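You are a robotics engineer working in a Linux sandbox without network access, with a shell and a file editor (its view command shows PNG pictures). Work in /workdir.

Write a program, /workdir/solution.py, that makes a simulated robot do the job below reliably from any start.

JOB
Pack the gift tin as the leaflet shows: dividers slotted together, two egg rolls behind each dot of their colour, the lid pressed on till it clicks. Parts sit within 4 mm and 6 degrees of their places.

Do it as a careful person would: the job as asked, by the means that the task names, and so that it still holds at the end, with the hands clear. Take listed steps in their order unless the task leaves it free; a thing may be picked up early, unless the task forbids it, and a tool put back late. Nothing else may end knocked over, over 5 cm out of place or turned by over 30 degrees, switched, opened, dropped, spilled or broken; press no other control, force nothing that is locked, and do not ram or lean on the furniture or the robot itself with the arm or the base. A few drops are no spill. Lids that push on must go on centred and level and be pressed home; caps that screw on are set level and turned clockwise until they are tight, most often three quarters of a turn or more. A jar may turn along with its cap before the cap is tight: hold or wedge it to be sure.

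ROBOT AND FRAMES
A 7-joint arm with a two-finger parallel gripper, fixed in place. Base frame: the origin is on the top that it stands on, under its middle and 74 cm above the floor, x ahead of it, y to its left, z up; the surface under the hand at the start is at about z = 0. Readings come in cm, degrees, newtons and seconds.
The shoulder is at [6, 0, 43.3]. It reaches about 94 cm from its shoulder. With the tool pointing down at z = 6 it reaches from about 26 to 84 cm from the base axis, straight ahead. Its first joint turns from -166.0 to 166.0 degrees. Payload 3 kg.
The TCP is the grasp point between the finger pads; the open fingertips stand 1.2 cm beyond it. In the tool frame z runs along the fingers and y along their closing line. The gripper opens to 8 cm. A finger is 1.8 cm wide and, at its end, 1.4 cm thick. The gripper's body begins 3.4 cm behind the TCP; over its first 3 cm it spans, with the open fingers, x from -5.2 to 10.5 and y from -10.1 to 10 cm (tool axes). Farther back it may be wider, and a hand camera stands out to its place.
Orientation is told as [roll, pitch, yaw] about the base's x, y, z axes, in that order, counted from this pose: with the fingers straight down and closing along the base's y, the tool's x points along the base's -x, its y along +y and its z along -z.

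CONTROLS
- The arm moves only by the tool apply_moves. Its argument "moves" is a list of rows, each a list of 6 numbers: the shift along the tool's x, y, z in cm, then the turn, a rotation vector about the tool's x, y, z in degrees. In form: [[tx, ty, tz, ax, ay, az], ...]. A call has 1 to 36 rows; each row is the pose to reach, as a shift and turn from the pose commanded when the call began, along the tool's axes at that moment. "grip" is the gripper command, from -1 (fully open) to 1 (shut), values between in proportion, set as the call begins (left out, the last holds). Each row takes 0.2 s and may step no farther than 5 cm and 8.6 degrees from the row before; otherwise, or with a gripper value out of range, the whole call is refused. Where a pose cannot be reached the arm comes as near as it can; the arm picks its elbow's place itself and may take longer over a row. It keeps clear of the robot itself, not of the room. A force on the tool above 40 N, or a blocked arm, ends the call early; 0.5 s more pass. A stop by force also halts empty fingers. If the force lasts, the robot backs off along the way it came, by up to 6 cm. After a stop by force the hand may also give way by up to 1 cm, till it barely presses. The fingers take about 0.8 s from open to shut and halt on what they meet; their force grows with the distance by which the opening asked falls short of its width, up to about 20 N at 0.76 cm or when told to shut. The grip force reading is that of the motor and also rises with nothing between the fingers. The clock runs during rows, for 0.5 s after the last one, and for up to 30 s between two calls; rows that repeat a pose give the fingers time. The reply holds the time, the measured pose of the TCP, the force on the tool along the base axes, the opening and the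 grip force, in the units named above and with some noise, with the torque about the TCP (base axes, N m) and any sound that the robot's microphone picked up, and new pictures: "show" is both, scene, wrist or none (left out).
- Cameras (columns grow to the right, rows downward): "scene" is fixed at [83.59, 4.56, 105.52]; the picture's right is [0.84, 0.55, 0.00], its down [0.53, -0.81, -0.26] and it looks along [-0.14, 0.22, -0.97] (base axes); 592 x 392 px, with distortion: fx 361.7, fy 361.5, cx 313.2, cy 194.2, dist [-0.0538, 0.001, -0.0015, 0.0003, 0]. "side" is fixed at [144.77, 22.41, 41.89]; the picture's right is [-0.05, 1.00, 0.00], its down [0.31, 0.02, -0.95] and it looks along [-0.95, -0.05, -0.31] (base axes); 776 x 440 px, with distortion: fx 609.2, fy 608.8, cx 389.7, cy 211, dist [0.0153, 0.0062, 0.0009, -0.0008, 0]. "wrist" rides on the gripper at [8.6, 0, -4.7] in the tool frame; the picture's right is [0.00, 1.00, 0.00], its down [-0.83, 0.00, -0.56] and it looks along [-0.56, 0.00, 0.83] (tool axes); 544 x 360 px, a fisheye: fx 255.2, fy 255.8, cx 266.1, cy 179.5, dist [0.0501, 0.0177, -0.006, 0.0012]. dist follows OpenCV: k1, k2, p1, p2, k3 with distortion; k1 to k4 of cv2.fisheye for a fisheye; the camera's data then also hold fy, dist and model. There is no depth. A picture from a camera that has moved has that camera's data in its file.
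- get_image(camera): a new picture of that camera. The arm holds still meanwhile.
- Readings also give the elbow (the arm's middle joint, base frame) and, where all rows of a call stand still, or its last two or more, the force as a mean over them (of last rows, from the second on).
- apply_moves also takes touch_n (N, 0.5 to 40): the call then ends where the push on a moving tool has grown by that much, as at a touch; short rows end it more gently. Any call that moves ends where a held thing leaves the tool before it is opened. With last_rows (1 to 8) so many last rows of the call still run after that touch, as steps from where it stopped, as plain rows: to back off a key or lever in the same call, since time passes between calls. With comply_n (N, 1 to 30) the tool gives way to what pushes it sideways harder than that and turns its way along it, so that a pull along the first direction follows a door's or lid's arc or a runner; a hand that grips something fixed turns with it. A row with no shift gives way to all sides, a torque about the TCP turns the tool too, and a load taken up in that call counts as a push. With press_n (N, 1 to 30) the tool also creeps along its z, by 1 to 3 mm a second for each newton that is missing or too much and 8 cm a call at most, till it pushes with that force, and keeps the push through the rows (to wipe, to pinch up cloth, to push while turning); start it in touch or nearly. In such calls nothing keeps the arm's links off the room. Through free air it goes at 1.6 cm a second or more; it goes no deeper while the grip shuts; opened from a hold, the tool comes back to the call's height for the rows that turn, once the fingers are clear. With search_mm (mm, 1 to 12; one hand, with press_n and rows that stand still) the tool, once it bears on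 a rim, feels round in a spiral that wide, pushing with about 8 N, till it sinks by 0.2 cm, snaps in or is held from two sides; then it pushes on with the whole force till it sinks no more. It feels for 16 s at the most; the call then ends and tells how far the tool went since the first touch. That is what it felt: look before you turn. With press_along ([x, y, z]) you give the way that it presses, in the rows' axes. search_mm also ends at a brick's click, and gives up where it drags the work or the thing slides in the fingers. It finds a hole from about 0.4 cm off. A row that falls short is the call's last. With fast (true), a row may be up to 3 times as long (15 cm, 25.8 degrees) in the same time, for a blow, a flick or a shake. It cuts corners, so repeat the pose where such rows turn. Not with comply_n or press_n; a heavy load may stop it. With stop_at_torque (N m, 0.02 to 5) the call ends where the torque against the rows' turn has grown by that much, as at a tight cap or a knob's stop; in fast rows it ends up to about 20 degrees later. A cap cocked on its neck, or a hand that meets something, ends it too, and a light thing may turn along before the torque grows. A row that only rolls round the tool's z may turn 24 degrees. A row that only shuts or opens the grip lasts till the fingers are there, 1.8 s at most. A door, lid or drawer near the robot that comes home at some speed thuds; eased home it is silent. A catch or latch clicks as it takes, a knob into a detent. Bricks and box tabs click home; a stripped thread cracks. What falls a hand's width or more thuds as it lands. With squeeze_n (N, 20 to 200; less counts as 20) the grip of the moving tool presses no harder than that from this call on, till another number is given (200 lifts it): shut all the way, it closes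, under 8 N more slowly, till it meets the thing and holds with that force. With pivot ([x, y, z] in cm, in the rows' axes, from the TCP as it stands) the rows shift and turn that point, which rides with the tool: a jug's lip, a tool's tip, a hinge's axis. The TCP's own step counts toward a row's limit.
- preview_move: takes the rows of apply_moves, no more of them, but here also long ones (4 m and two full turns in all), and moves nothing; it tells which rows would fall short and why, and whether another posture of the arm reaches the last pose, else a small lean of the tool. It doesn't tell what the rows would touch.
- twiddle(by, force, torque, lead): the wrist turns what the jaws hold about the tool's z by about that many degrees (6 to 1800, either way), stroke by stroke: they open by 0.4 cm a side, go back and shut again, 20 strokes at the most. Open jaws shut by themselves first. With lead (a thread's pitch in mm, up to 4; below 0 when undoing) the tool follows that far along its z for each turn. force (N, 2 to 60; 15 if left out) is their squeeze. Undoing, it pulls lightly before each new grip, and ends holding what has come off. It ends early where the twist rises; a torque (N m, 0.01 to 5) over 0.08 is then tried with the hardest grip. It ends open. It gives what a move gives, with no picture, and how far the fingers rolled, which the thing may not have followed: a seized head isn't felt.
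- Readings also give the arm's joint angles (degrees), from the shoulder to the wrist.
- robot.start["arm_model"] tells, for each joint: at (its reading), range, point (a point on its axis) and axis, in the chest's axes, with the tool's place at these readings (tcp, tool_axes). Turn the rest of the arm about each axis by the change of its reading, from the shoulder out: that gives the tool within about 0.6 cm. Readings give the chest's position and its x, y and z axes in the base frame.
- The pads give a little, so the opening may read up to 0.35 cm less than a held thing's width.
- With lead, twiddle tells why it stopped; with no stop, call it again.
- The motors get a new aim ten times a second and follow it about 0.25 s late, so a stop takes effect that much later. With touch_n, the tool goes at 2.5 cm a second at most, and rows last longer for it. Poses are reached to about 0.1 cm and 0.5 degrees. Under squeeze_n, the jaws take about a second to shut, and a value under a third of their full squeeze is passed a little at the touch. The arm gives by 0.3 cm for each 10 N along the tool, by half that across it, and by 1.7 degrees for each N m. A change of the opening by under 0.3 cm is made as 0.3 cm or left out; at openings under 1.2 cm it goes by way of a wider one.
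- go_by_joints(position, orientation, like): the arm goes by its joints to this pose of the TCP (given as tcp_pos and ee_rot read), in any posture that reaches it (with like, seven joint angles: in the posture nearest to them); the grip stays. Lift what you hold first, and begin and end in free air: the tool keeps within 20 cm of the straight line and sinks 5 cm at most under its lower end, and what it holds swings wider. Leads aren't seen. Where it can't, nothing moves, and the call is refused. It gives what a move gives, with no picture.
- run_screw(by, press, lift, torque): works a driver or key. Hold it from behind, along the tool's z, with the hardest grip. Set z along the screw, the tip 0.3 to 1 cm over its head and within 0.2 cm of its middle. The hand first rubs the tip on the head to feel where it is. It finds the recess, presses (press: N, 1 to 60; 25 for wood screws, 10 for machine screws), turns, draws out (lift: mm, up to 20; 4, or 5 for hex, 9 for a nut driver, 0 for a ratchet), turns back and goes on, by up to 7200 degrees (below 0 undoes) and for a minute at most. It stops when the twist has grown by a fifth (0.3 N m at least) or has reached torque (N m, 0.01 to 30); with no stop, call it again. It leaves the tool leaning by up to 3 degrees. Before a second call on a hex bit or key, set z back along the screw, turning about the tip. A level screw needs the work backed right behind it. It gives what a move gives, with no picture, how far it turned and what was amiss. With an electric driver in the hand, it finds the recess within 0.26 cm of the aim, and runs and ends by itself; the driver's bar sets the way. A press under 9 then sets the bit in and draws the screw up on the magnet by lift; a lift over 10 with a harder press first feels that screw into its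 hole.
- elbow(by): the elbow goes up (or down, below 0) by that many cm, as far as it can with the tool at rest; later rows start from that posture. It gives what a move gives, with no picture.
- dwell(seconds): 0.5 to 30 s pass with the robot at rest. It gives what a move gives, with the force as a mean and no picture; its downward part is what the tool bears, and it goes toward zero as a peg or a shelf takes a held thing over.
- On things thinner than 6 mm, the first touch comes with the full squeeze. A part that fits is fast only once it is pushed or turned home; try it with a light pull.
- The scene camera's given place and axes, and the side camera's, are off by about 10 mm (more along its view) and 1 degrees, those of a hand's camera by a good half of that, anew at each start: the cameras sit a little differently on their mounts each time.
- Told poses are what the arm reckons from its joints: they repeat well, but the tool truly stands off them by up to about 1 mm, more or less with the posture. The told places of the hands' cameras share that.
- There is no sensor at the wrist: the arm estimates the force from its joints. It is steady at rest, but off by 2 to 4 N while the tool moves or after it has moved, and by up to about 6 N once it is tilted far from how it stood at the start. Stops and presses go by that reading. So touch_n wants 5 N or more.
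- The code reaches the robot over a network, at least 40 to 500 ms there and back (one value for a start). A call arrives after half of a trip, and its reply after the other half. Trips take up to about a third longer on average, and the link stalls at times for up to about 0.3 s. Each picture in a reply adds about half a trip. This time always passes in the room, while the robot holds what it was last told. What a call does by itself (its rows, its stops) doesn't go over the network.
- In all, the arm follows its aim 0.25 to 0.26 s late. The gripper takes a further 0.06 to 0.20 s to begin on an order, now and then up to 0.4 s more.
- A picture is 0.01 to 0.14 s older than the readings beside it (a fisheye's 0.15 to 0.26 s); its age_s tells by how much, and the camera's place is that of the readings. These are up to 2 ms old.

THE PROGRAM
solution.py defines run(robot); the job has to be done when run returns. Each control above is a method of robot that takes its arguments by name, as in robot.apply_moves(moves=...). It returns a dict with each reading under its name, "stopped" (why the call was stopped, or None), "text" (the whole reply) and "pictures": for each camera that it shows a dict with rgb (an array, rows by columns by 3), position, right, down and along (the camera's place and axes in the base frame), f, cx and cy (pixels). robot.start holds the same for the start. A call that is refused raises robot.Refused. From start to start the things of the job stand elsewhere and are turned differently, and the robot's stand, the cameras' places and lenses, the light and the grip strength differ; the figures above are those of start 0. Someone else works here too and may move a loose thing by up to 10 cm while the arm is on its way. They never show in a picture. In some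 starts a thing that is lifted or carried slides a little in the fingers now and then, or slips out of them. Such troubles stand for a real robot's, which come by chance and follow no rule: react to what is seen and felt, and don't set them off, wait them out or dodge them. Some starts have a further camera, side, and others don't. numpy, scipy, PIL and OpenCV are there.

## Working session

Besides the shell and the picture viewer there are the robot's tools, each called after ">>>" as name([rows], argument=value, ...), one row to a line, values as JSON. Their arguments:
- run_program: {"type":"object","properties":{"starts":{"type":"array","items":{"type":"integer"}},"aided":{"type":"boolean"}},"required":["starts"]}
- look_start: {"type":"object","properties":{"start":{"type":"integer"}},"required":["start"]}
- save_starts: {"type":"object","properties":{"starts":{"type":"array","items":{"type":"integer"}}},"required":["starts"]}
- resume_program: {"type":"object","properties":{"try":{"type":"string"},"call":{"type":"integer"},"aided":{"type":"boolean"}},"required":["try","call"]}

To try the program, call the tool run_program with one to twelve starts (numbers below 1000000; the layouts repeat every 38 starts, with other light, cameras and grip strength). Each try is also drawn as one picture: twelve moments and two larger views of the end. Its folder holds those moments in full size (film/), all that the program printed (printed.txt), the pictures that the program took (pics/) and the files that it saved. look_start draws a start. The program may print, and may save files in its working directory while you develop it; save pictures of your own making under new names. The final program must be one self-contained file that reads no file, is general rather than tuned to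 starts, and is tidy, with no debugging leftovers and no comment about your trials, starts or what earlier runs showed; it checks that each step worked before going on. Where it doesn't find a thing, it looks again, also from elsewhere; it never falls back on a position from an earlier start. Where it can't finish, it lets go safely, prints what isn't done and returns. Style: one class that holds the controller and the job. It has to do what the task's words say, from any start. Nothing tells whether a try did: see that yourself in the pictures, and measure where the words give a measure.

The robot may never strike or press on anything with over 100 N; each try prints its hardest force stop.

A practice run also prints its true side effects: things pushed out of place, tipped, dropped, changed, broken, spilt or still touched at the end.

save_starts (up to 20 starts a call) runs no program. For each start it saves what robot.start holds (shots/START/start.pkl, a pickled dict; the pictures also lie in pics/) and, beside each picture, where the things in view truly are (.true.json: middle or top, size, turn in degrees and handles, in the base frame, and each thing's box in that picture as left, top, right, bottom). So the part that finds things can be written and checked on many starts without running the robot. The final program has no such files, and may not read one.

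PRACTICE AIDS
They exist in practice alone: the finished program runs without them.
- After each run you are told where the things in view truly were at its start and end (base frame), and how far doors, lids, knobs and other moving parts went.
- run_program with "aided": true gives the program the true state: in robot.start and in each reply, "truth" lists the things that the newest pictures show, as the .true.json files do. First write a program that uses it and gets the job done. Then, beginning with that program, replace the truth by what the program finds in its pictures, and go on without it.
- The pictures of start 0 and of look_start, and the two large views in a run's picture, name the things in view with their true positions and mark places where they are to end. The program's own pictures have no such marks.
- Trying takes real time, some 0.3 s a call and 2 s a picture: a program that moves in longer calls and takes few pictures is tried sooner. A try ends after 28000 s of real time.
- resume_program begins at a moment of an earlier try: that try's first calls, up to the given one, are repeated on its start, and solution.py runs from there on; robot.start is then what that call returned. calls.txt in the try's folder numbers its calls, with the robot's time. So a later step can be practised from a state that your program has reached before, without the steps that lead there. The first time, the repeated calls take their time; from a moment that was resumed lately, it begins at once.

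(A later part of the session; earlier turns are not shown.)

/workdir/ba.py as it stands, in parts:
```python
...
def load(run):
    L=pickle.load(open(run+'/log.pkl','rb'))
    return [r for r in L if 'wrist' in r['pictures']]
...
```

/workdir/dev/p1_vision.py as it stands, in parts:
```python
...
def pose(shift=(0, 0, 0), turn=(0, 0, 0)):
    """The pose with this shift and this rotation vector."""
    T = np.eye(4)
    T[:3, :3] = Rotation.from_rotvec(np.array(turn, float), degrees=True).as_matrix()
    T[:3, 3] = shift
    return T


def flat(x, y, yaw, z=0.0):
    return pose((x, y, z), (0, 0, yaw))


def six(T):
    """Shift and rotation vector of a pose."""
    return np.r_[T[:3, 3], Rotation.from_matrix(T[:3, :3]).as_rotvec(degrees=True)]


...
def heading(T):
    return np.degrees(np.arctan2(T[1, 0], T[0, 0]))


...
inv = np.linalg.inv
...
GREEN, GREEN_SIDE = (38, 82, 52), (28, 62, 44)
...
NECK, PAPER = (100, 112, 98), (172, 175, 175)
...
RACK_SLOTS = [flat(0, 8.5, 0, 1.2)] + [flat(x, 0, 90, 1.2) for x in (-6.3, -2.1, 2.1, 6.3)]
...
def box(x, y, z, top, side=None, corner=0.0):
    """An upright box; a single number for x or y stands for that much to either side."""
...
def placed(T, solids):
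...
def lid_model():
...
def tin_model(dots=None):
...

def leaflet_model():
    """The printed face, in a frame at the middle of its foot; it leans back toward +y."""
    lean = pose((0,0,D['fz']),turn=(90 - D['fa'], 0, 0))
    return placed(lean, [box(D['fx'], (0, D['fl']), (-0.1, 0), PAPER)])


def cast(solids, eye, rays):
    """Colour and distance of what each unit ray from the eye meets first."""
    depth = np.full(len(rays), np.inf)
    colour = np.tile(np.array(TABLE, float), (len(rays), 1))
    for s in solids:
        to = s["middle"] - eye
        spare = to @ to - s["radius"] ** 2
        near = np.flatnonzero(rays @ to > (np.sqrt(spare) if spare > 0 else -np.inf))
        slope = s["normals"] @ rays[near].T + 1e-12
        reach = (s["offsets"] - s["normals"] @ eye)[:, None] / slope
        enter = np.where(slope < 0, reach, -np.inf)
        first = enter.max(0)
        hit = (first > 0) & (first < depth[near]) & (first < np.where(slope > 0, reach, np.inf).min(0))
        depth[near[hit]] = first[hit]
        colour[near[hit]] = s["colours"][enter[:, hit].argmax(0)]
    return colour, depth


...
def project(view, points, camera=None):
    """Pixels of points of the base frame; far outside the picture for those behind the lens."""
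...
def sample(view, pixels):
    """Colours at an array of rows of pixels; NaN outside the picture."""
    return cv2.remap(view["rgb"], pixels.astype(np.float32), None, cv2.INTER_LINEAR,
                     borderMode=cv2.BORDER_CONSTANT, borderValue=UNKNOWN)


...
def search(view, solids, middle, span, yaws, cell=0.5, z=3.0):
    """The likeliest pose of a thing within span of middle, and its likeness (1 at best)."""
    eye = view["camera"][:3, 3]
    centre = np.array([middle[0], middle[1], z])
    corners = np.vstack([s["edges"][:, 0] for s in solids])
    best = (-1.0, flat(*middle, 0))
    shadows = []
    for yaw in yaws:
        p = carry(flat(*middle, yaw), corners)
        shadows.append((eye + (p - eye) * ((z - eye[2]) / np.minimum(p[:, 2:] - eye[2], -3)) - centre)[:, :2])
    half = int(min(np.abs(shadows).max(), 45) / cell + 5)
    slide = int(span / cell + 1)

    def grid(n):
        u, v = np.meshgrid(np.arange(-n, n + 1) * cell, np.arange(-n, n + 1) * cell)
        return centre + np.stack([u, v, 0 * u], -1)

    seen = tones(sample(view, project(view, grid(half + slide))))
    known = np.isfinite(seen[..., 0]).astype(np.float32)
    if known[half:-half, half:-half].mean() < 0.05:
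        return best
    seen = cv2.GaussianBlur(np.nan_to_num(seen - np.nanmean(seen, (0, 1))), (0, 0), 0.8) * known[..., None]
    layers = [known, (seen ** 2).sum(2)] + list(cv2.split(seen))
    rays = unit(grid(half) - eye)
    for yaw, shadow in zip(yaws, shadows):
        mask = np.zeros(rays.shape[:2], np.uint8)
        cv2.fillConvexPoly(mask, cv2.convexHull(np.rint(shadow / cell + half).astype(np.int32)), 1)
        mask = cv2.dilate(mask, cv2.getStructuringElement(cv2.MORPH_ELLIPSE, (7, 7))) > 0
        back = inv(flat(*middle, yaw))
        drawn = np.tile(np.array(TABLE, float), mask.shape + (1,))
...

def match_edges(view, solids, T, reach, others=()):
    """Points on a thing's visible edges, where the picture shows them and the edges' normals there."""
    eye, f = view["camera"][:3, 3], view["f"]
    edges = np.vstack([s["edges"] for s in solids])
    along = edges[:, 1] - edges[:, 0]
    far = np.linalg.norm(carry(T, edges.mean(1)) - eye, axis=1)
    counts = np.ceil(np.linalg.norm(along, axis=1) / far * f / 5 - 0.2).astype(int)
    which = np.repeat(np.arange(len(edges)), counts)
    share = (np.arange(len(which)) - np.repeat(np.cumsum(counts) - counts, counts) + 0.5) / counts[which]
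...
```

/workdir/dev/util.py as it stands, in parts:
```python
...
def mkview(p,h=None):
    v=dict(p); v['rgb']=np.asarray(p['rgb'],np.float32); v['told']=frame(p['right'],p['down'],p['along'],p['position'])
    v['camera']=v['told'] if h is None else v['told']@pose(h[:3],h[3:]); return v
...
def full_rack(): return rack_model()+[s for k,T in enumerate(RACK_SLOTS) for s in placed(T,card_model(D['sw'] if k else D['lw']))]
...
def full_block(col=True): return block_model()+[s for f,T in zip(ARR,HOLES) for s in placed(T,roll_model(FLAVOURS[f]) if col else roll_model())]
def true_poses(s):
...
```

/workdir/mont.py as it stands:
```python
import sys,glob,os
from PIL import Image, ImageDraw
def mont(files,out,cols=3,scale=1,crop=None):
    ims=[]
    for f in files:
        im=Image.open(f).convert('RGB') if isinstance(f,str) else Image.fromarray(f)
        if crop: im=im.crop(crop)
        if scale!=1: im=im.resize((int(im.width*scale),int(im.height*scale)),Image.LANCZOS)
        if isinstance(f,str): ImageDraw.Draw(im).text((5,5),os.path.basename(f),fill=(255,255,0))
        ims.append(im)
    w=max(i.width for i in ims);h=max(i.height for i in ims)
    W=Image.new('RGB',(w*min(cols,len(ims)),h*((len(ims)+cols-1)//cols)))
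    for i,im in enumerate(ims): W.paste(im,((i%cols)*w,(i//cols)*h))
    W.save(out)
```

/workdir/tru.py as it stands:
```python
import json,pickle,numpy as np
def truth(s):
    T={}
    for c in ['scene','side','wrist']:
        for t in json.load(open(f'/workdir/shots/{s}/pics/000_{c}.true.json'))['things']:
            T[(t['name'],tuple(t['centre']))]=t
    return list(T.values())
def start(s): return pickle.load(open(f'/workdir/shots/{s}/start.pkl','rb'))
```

View /workdir/v/b.png

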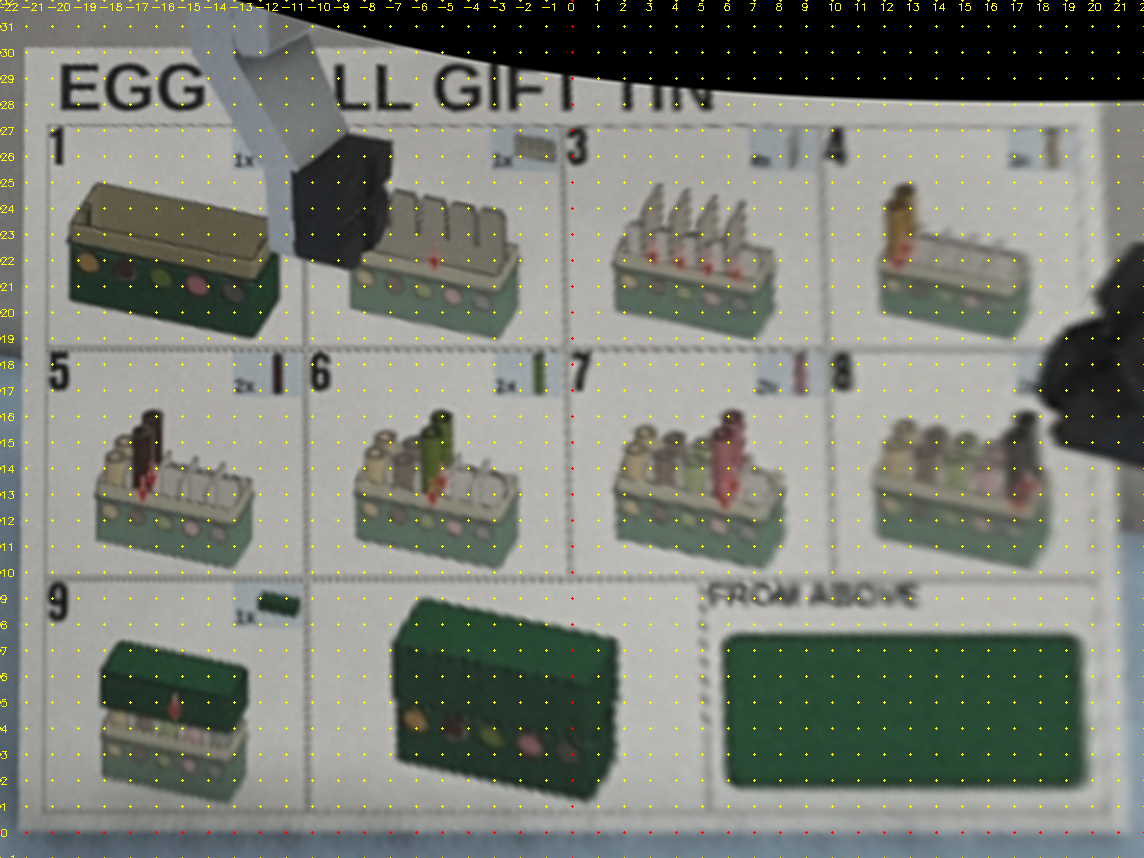

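```bash
cd /workdir; python - <<'E'
s=open('dev/p1_vision.py').read()
a=s.index('def leaflet_model'); b=s.index('def cast(')
s=s[:a]+'''def leaflet_model():
    """The printed face, in a frame at the middle of its foot; it leans back toward +y."""
    parts = [box(21, (0, 30.4), (-0.1, 0), PAPER)]
    for x, y in (((5.9, 19.7), (1.8, 7.6)), ((-6.7, 1.7), (2.0, 8.3)), ((-18, -12.5), (4, 7)), ((-19.3, -11.5), (19.7, 24))):
        parts.append(box(x, y, (0, 0.02), GREEN_SIDE))
    for x, y in itertools.product((-15.5, -5.3, 4.8, 15), (10.8, 19.6)):
        parts.append(box((x - 3, x + 3), (y, y + 3.2), (0, 0.01), NECK))
    return placed(pose(turn=(61, 0, 0)), parts)


'''+s[b:]
a=s.index('def match_edges')
s=s[:a]+'''def scan(view, solids, cell, z, turn=360):
    """The likeliest poses of a thing anywhere within the arm's range, best first."""
    span = 0.13 * view["camera"][2, 3]
    ticks = np.arange(-110, 111, 2 * span)
    tiles = [(x, y) for x in ticks for y in ticks if np.hypot(x, y) < 105 + span and x > -30 - span]
    rough = sorted((search(view, solids, m, span, np.arange(0, turn, 15), 1.7 * cell, z) for m in tiles),
                   key=lambda found: -found[0])
    fine = [search(view, solids, T[:2, 3], 4, heading(T) + np.arange(-12, 13, 4), cell, z) for _, T in rough[:5]]
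    return sorted(fine, key=lambda found: -found[0])


'''+s[a:]
s=s.replace('''    eye = view["camera"][:3, 3]
    centre = np.array([middle[0], middle[1], z])
    corners = np.vstack([s["edges"][:, 0] for s in solids])
    best = (-1.0, flat(*middle, 0))
''','''    eye = view["camera"][:3, 3]
    centre = np.array([middle[0], middle[1], z])
    best = (-1.0, flat(*middle, 0))
    probes = centre + span * np.array(list(itertools.product((-1, 0, 1), (-1, 0, 1), (0,))))
    if np.isnan(sample(view, project(view, probes[None]))).all():
        return best
    corners = np.vstack([s["edges"][:, 0] for s in solids])
''').replace('''    if known[half:-half, half:-half].mean() < 0.05:
        return best
''','')
open('dev/p1_vision.py','w').write(s)
E
cat > dev/t3.py <<'E'
from util import *
cv2.setNumThreads(1)
M={'tin':(tin_model(),.5,4,180),'rack':(full_rack(),.5,3,360),'block':(full_block(False),.5,4,180),'lid':(lid_model(),.5,4,180),'leaflet':(leaflet_model(),1.0,8,360)}
out={}
for s in range(int(sys.argv[1]),38,2):
    v=mkview(start(s)['pictures']['scene']); tp=true_poses(s); line=f'{s:2d}'; t=time.time(); out[s]={}
    for n,(m,c,z,turn) in M.items():
        R=scan(v,m,c,z,turn); out[s][n]=R; b=R[0]; o=[r for r in R if np.linalg.norm(r[1][:2,3]-b[1][:2,3])>6]
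        line+=f' | {n} {b[0]:.2f}/{o[0][0] if o else 0:.2f}'
        if n in tp: e=six(inv(tp[n])@b[1]); line+=f' e{np.hypot(*e[:2]):4.1f} {(e[5]+turn/2)%turn-turn/2:4.0f}'
    print(line,'%.0fs'%(time.time()-t),flush=True)
pickle.dump(out,open(f'/workdir/dev/scan{sys.argv[1]}.pkl','wb'))
E
export OMP_NUM_THREADS=1 OPENBLAS_NUM_THREADS=1; python dev/t3.py 0 > dev/o0.txt & python dev/t3.py 1 > dev/o1.txt; wait; sort -n dev/o0.txt dev/o1.txt
```

```text
 0 | tin 0.83/0.50 | rack 0.95/0.61 e 1.6   -1 | block 0.86/0.63 e 1.6   -0 | lid 0.74/0.72 e 1.3   -4 | leaflet 0.81/-1.00 15s
 1 | tin 0.78/0.48 | rack 0.77/0.58 e 1.5    1 | block 0.81/0.58 e 0.3    2 | lid 0.76/0.73 e 0.6    0 | leaflet 0.74/0.36 12s
 2 | tin 0.59/0.47 | rack 0.82/0.54 e 2.7   -2 | block 0.75/0.43 e 3.9   -1 | lid 0.58/0.46 e38.3    3 | leaflet 0.64/0.47 9s
 3 | tin 0.80/0.48 | rack 0.74/0.63 e39.4 -144 | block 0.83/0.59 e 2.0    1 | lid 0.73/0.72 e 1.9    3 | leaflet 0.77/0.32 13s
 4 | tin 0.77/0.46 | rack 0.94/0.72 e 2.0    1 | block 0.81/0.57 e 2.0   -2 | lid 0.73/0.73 e 2.3    0 | leaflet 0.81/0.46 14s
 5 | tin 0.54/0.45 | rack 0.88/0.75 e 0.3    1 | block 0.80/0.44 e 1.1    2 | lid 0.75/0.61 e 0.8    2 | leaflet 0.74/0.44 14s
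 6 | tin 0.77/0.40 | rack 0.92/0.59 e 3.4    2 | block 0.80/0.60 e 2.9   -3 | lid 0.77/0.73 e 3.7    2 | leaflet 0.76/0.45 11s
 7 | tin 0.72/0.51 | rack 0.89/0.59 e 1.7    3 | block 0.81/0.54 e 1.4    0 | lid 0.66/0.61 e 1.6   -1 | leaflet 0.46/0.23 15s
 8 | tin 0.81/0.46 | rack 0.80/0.66 e 1.8    6 | block 0.84/0.64 e 2.1    1 | lid 0.73/0.58 e33.8  -28 | leaflet 0.77/-1.00 15s
 9 | tin 0.44/0.37 | rack 0.76/0.58 e 1.6    1 | block 0.80/0.57 e 1.2    2 | lid 0.68/0.64 e50.5   19 | leaflet 0.73/0.42 7s
10 | tin 0.63/0.49 | rack 0.90/0.69 e 1.6    1 | block 0.81/0.50 e 1.6   -1 | lid 0.77/0.63 e 1.9   -1 | leaflet 0.80/0.32 7s
11 | tin 0.78/0.38 | rack 0.93/0.67 e 1.6    0 | block 0.79/0.67 e 1.3    2 | lid 0.71/0.49 e 1.5    1 | leaflet 0.45/0.41 11s
12 | tin 0.77/0.41 | rack 0.92/0.64 e 0.6   -2 | block 0.85/0.57 e 0.3   -0 | lid 0.75/0.53 e36.7    4 | leaflet 0.79/0.66 16s
13 | tin 0.49/0.46 | rack 0.87/0.54 e 1.1    3 | block 0.80/0.35 e 1.3   -1 | lid 0.71/0.71 e29.8  -13 | leaflet 0.76/0.45 7s
14 | tin 0.80/0.43 | rack 0.93/0.60 e 3.4   -1 | block 0.82/0.67 e 2.4    1 | lid 0.75/0.73 e31.4   -6 | leaflet 0.66/-1.00 10s
15 | tin 0.74/0.51 | rack 0.90/0.58 e 1.0    2 | block 0.77/0.54 e 1.4   -1 | lid 0.60/0.57 e37.8  -21 | leaflet 0.66/0.39 12s
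16 | tin 0.79/0.44 | rack 0.90/0.64 e 2.4   -0 | block 0.83/0.57 e 2.4   -1 | lid 0.75/0.71 e 2.5   -1 | leaflet 0.76/-1.00 9s
17 | tin 0.80/0.46 | rack 0.90/0.58 e 2.0    1 | block 0.80/0.63 e 1.5    1 | lid 0.78/0.73 e 1.7   -2 | leaflet 0.75/-1.00 9s
18 | tin 0.76/0.42 | rack 0.85/0.62 e 0.3   -3 | block 0.82/0.58 e 0.7   -1 | lid 0.77/0.74 e 0.4    0 | leaflet 0.79/0.42 14s
19 | tin 0.52/0.48 | rack 0.78/0.58 e 0.5   -2 | block 0.77/0.55 e 0.9   -0 | lid 0.77/0.67 e 0.5    0 | leaflet 0.73/0.26 14s
20 | tin 0.74/0.50 | rack 0.86/0.60 e 1.2    0 | block 0.80/0.58 e 1.8    1 | lid 0.61/0.59 e42.0  -14 | leaflet 0.73/-1.00 16s
21 | tin 0.81/0.50 | rack 0.92/0.67 e 0.6    2 | block 0.83/0.62 e 0.7    0 | lid 0.76/0.72 e 1.1    1 | leaflet 0.58/-1.00 8s
22 | tin 0.50/0.50 | rack 0.78/0.59 e 2.4   -2 | block 0.80/0.51 e 2.8   -0 | lid 0.74/0.70 e 2.7    2 | leaflet 0.76/0.46 6s
23 | tin 0.82/0.43 | rack 0.92/0.60 e 1.9    1 | block 0.82/0.61 e 2.4    1 | lid 0.75/0.72 e 2.2    1 | leaflet 0.72/0.67 7s
24 | tin 0.69/0.49 | rack 0.90/0.57 e 4.3   -2 | block 0.76/0.51 e 4.0    1 | lid 0.76/0.67 e 4.3   -1 | leaflet 0.68/0.52 10s
25 | tin 0.37/0.37 | rack 0.62/0.56 e54.7  -12 | block 0.83/0.35 e 3.7   -1 | lid 0.74/0.63 e44.4  -20 | leaflet 0.79/0.58 9s
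26 | tin 0.73/0.48 | rack 0.89/0.54 e 1.1   -2 | block 0.79/0.60 e 0.9    1 | lid 0.74/0.72 e29.2   -2 | leaflet 0.75/-1.00 12s
27 | tin 0.86/0.50 | rack 0.88/0.64 e 0.5    1 | block 0.86/0.64 e 1.2    1 | lid 0.70/0.65 e36.1  -35 | leaflet 0.77/0.68 10s
28 | tin 0.80/0.46 | rack 0.93/0.64 e 2.2   -1 | block 0.81/0.60 e 1.8    1 | lid 0.75/0.75 e 2.0    0 | leaflet 0.75/0.37 12s
29 | tin 0.69/0.51 | rack 0.88/0.60 e 0.7   -0 | block 0.81/0.54 e 0.5   -1 | lid 0.75/0.71 e 0.6   -3 | leaflet 0.74/0.45 10s
30 | tin 0.78/0.46 | rack 0.88/0.69 e 0.8    1 | block 0.82/0.59 e 1.5   -1 | lid 0.73/0.69 e 1.2   -1 | leaflet 0.76/0.44 12s
31 | tin 0.47/0.46 | rack 0.60/0.59 e40.1  124 | block 0.83/0.46 e 1.4    2 | lid 0.69/0.69 e46.3  -31 | leaflet 0.76/-1.00 5s
32 | tin 0.78/0.44 | rack 0.94/0.60 e 1.5    1 | block 0.81/0.61 e 1.2    1 | lid 0.75/0.73 e 1.6   -2 | leaflet 0.75/-1.00 9s
33 | tin 0.79/0.44 | rack 0.87/0.64 e 0.7    1 | block 0.82/0.62 e 0.7    1 | lid 0.76/0.76 e 1.0    0 | leaflet 0.79/0.36 11s
34 | tin 0.81/0.50 | rack 0.88/0.69 e 1.0   -1 | block 0.82/0.60 e 1.2   -1 | lid 0.75/0.72 e 1.3   -2 | leaflet 0.76/0.43 16s
35 | tin 0.78/0.47 | rack 0.81/0.61 e 1.0   -2 | block 0.78/0.59 e 0.2    0 | lid 0.74/0.73 e33.3    8 | leaflet 0.79/0.72 15s
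36 | tin 0.85/0.55 | rack 0.83/0.70 e 0.8   -3 | block 0.87/0.58 e 0.2   -1 | lid 0.77/0.69 e 1.1    1 | leaflet 0.71/0.43 16s
37 | tin 0.78/0.48 | rack 0.93/0.61 e 1.3    1 | block 0.83/0.62 e 1.3    2 | lid 0.62/0.53 e 1.2   -3 | leaflet 0.47/0.31 12s
```

```bash
cd /workdir; cat > dev/t4.py <<'E'
from util import *
O={**pickle.load(open('dev/scan0.pkl','rb')),**pickle.load(open('dev/scan1.pkl','rb'))}
ims=[]
for s in range(38):
    v=mkview(start(s)['pictures']['scene']); im=v['rgb'].astype(np.uint8).copy()
    for n,m,c in (('tin',tin_model()[:1],(255,0,0)),('leaflet',leaflet_model()[:2],(255,255,0))):
        for so in placed(O[s][n][0][1],m):
            for a,b in project(v,so['edges']):
                if min(a.min(),b.min())>-999: cv2.line(im,tuple(a.astype(int)),tuple(b.astype(int)),c,1)
    cv2.putText(im,str(s),(5,25),0,.8,(255,0,255),2); ims.append(im)
    T=O[s]['tin'][0][1]; Lf=O[s]['leaflet'][0][1]
    if (inv(T)@Lf)[1,3]<0: T=T@flat(0,0,180)
    tp=true_poses(s)
    print(s,'tin',six(T)[[0,1,5]].round(0),'leaf in tin',six(inv(T)@Lf)[[0,1,5]].round(0),'lid in leaf',six(inv(Lf)@tp['lid'])[[0,1,5]].round(0) if 'lid' in tp else None)
mont([ims[i] for i in (2,5,7,9,11,13,19,21,22,25,31,37)],'v/a.png',3)
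E
python dev/t4.py
```

```text
0 tin [52. 28.  0.] leaf in tin [13. 16. 15.] lid in leaf [-40.   3. -15.]
1 tin [48. 23.  0.] leaf in tin [-0. 22. -4.] lid in leaf [-19. -10.   4.]
2 tin [44. 24. -4.] leaf in tin [ 0. 23.  8.] lid in leaf [-25.  -5.  -0.]
3 tin [51. 27.  0.] leaf in tin [ 2. 20.  0.] lid in leaf [-22.  -5.   8.]
4 tin [  47.    6. -135.] leaf in tin [ 4. 20.  0.] lid in leaf [-28.  -9.   4.]
5 tin [ 71.  19. -11.] leaf in tin [-18.  15.   0.] lid in leaf [-33.  -4.  17.]
6 tin [56. 28.  0.] leaf in tin [10. 22.  0.] lid in leaf [-25. -10.   6.]
7 tin [ 52.  28. 180.] leaf in tin [ 23. 104.  87.] lid in leaf [-124.   -4.  113.]
8 tin [46. 22.  0.] leaf in tin [ 7. 24.  0.] lid in leaf [-18. -11.  20.]
9 tin [ 78.  21. -34.] leaf in tin [-26.  11.  30.] lid in leaf [-37.  -6. -22.]
10 tin [53. 25.  0.] leaf in tin [ 11.  18. -11.] lid in leaf [-32.  -3.   4.]
11 tin [26. 38. 94.] leaf in tin [-30.  57. -49.] lid in leaf [  89.  -10. -132.]
12 tin [48. 22.  0.] leaf in tin [10. 19.  4.] lid in leaf [-22.  -9.  -4.]
13 tin [ 34.  12. -82.] leaf in tin [-35.  20.  -8.] lid in leaf [-14.  -9.  13.]
14 tin [51. 29.  0.] leaf in tin [-6. 22.  0.] lid in leaf [-16.  -9.   2.]
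15 tin [ 27.  37. -86.] leaf in tin [ 7. 20. -4.] lid in leaf [-23. -10.  32.]
16 tin [ 28.  34. -90.] leaf in tin [ 9. 19. -4.] lid in leaf [-37.  -4.   1.]
17 tin [53. 28.  0.] leaf in tin [-6. 23.  4.] lid in leaf [-15. -10.  17.]
18 tin [63. 27.  0.] leaf in tin [11. 22.  0.] lid in leaf [-22.  -9. -19.]
19 tin [ 28.  27. -86.] leaf in tin [ 5. 21.  0.] lid in leaf [-30. -13.  22.]
20 tin [ 27.  36. -90.] leaf in tin [ 9. 24.  0.] lid in leaf [-25. -13.  26.]
21 tin [47. 22.  0.] leaf in tin [-6. 22.  0.] lid in leaf [-17. -16.  14.]
22 tin [  29.   24. -101.] leaf in tin [-12.   7.  11.] lid in leaf [-28.  -8. -32.]
23 tin [48. 24.  0.] leaf in tin [ -85.   29. -142.] lid in leaf [-38.  55. 145.]
24 tin [51. 25.  0.] leaf in tin [ 3. 23.  4.] lid in leaf [-29. -13. -22.]
25 tin [ 69.  48. 169.] leaf in tin [  13.    4. -180.] lid in leaf [-29.  -9.  16.]
26 tin [53. 27.  0.] leaf in tin [-10.  20.  -4.] lid in leaf [-14.  -7.   2.]
27 tin [  32.   -7. -135.] leaf in tin [-3. 23.  0.] lid in leaf [-18. -17.  23.]
28 tin [42. 29.  0.] leaf in tin [ 9. 20. -8.] lid in leaf [-30.  -9.  -7.]
29 tin [ 49. -19. -45.] leaf in tin [-9. 22. -0.] lid in leaf [-14.  -8.  22.]
30 tin [46. 22.  0.] leaf in tin [ 5. 22.  4.] lid in leaf [-32. -10. -37.]
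31 tin [ 77.  22. -12.] leaf in tin [-24.  10.   4.] lid in leaf [-33.  -5.  24.]
32 tin [54. 28.  0.] leaf in tin [ 9. 16. -4.] lid in leaf [-32.  -5. -13.]
33 tin [53. 26.  0.] leaf in tin [ 8. 20. -7.] lid in leaf [-34. -14.   3.]
34 tin [ 49. -19. -45.] leaf in tin [ 3. 20. -4.] lid in leaf [-29.  -8.  10.]
35 tin [ 27.  37. -90.] leaf in tin [ 4. 20. -4.] lid in leaf [-17. -11.  -8.]
36 tin [ 27.  37. -90.] leaf in tin [ 1. 21.  0.] lid in leaf [-18.  -5.   3.]
37 tin [48. 23.  0.] leaf in tin [ -51.   32. -165.] lid in leaf [-21.  24. 165.]
```

View /workdir/v/a.png

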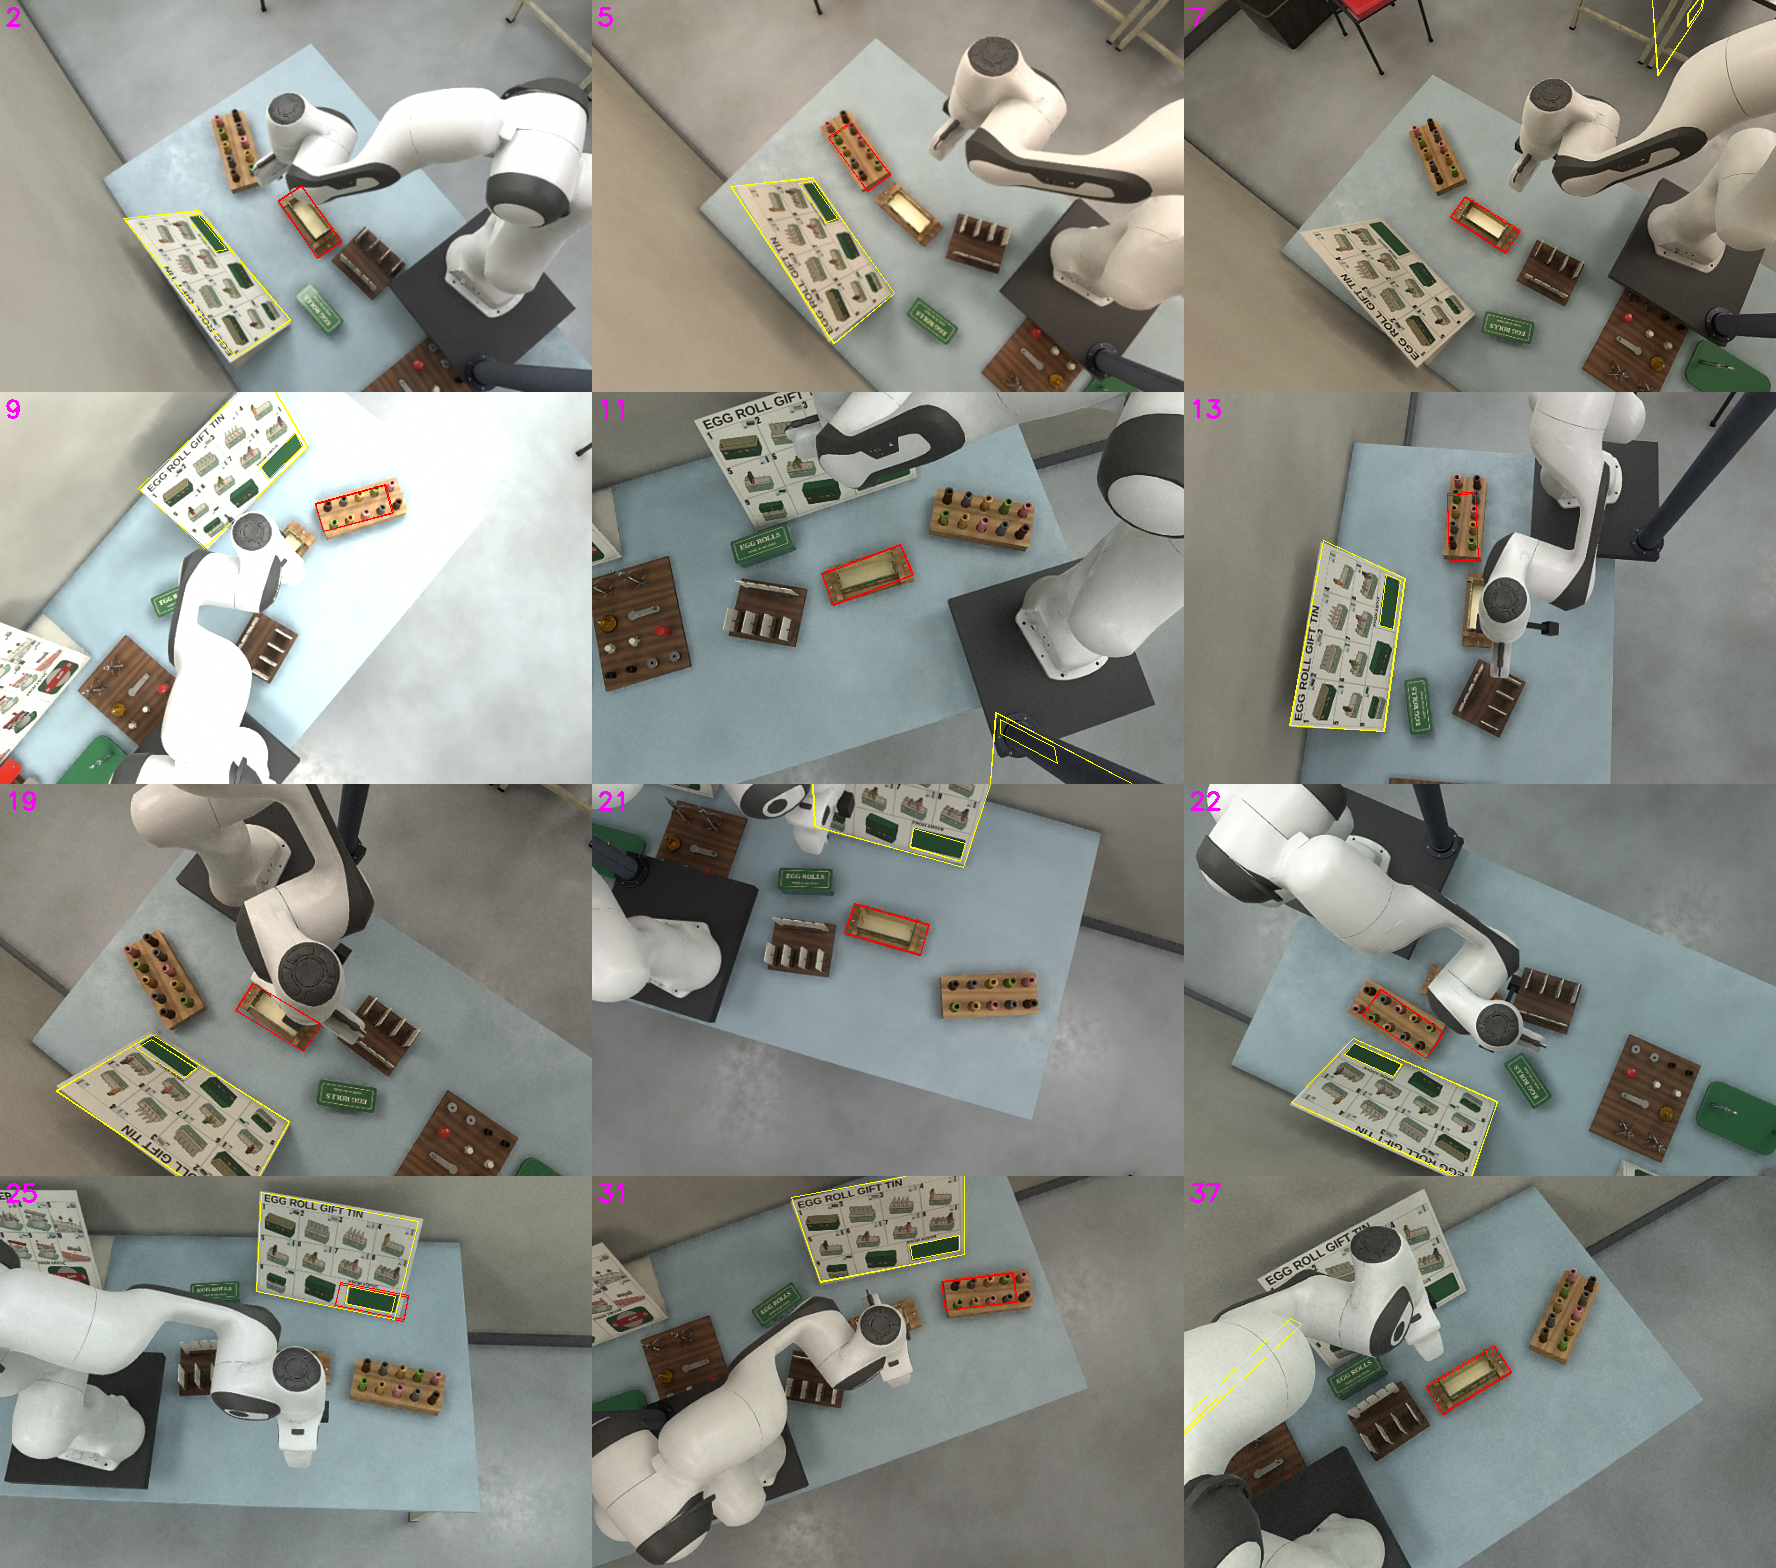

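```bash
cd /workdir; cat > dev/t5.py <<'E'
from util import *
import meas
for s in range(38):
    st=start(s); tp=true_poses(s)
    d=[np.hypot(*((tp['rack']@k)[:2,3]-[6,0])) for k in RACK_SLOTS] if 'rack' in tp else None
    print(s,st['tcp_pos'],st['ee_rot'],'side' in st['pictures'],six(tp['rack'])[[0,1,5]].round(0) if d else '',np.round(d,0) if d else '')
mont([f'shots/{s}/pics/000_scene.png' for s in (29,30,8,24)]+[f'shots/{s}/pics/000_side.png' for s in (29,30)],'v/a.png',2,1.2)
mont(['runs/004_start0/pics/006_side.png','runs/004_start0/pics/016_side.png'],'v/b.png',2,2.4,(250,20,600,330))
E
python dev/t5.py
```

```text
0 [54.18, -3.88, 35.23] [0.0, 0.0, 0.0] True [ 29.  16. -33.] [36. 26. 27. 29. 31.]
1 [48.09, -6.26, 34.88] [0.0, 0.0, -0.1] True [25. 18. 22.] [30. 20. 24. 28. 32.]
2 [49.92, 25.37, 29.52] [0.0, 0.0, 0.0] True [24. 17.  9.] [30. 20. 23. 26. 30.]
3 [48.47, 1.78, 29.45] [0.0, 0.0, 0.0] True [ 31.  14. -32.] [37. 27. 28. 30. 33.]
4 [38.28, 33.93, 33.67] [0.0, 0.0, 0.1] True [  59.   29. -143.] [63. 67. 63. 59. 55.]
5 [48.27, 4.53, 36.39] [0.0, 0.0, -0.1] True [28. 11. 25.] [27. 19. 23. 27. 31.]
6 [32.65, 34.86, 32.34] [0.0, 0.0, 0.0] True [30. 19. -2.] [37. 26. 29. 32. 36.]
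7 [46.75, 12.7, 28.32] [0.0, 0.0, 0.1] True [29. 25.  5.] [40. 29. 32. 35. 38.]
8 [47.01, 17.84, 36.91] [0.0, -0.1, -0.1] True [ 26.   8. -17.] [27. 17. 20. 23. 26.]
9 [49.71, 25.72, 31.27] [0.0, 0.0, 0.0] True [31. 11. 10.] [30. 21. 25. 29. 33.]
10 [48.08, -6.32, 34.08] [0.0, 0.0, 0.0] True [33. 19. 37.] [34. 27. 31. 35. 39.]
11 [44.82, 32.37, 28.09] [0.0, 0.0, 0.0] True [  22.   64. -116.] [64. 72. 68. 64. 59.]
12 [37.06, 31.25, 35.65] [0.1, 0.0, 0.0] True [27. 11. -2.] [29. 19. 22. 26. 29.]
13 [20.25, 48.4, 33.56] [-0.1, 0.0, 0.0] True [  19.   62. -112.] [62. 70. 65. 61. 57.]
14 [28.58, 31.78, 31.83] [0.0, 0.1, -0.1] True [29. 24.  5.] [40. 29. 32. 35. 39.]
15 [26.03, 39.46, 37.5] [0.0, 0.0, 0.0] True [  17.   63. -107.] [64. 71. 66. 62. 58.]
16 [3.59, 41.26, 33.2] [0.0, 0.0, 0.0] True [ 18.  59. -87.] [62. 66. 62. 58. 54.]
17 [48.26, -5.07, 30.69] [0.0, 0.1, 0.1] True [30. 19.  7.] [35. 25. 28. 32. 36.]
18 [46.39, 3.96, 31.73] [0.0, 0.0, 0.0] True [44. 17. 18.] [44. 36. 40. 44. 48.]
19 [24.15, 33.97, 33.19] [0.0, 0.0, 0.0] True [ 13.  51. -92.] [53. 58. 53. 49. 45.]
20 [22.92, 47.67, 33.46] [0.0, 0.0, 0.0] True [ 16.  56. -56.] [63. 62. 58. 55. 53.]
21 [33.43, 35.18, 28.99] [0.0, 0.0, -0.1] True [28.  8.  9.] [27. 18. 22. 26. 30.]
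22 [21.0, 48.86, 29.07] [-0.1, -0.1, 0.2] True [  6.  58. -84.] [60. 64. 60. 56. 52.]
23 [30.34, 38.45, 30.63] [0.0, 0.0, 0.0] True [ 25.  11. -35.] [30. 20. 21. 23. 25.]
24 [50.53, 9.73, 28.69] [0.0, 0.0, 0.0] True [25. 11.  6.] [27. 17. 20. 24. 28.]
25 [52.27, -2.15, 35.61] [0.0, 0.0, 0.0] True [25. 17.  5.] [32. 21. 24. 28. 31.]
26 [17.88, 35.11, 37.25] [0.0, 0.0, 0.0] True [30. 23. 21.] [37. 27. 31. 35. 39.]
27 [43.53, -6.53, 35.57] [0.0, 0.0, 0.0] True [  38.   17. -132.] [40. 42. 38. 34. 30.]
28 [32.97, 44.93, 30.5] [0.0, 0.0, 0.0] True [24. 20. 12.] [33. 22. 25. 29. 32.]
29 [30.14, -31.06, 34.02] [0.1, 0.1, 0.1] True [ 23. -10. -53.] [24. 14. 17. 21. 25.]
30 [16.06, 38.25, 29.07] [-0.1, 0.0, 0.0] True [24.  9. -5.] [25. 15. 18. 22. 25.]
31 [46.7, 12.98, 32.11] [-0.1, 0.0, -0.1] True [ 24.  11. -30.] [28. 18. 20. 22. 24.]
32 [30.55, 43.99, 32.56] [0.0, 0.0, 0.0] True [29. 21.  7.] [36. 26. 29. 32. 36.]
33 [51.14, -11.02, 26.64] [0.0, 0.1, 0.0] True [28. 20. 18.] [34. 24. 28. 32. 35.]
34 [42.92, 14.01, 31.28] [0.0, 0.0, 0.0] True [ 29.  -4. -52.] [30. 19. 22. 25. 28.]
35 [2.93, 54.25, 26.85] [-0.1, 0.0, 0.0] True [ 17.  59. -96.] [61. 66. 62. 58. 54.]
36 [14.08, 46.44, 31.58] [0.0, 0.0, 0.0] True [ 20.  60. -72.] [66. 67. 63. 60. 56.]
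37 [42.21, 30.2, 28.46] [0.0, 0.0, 0.0] True [26. 20.  3.] [35. 24. 27. 30. 33.]
```

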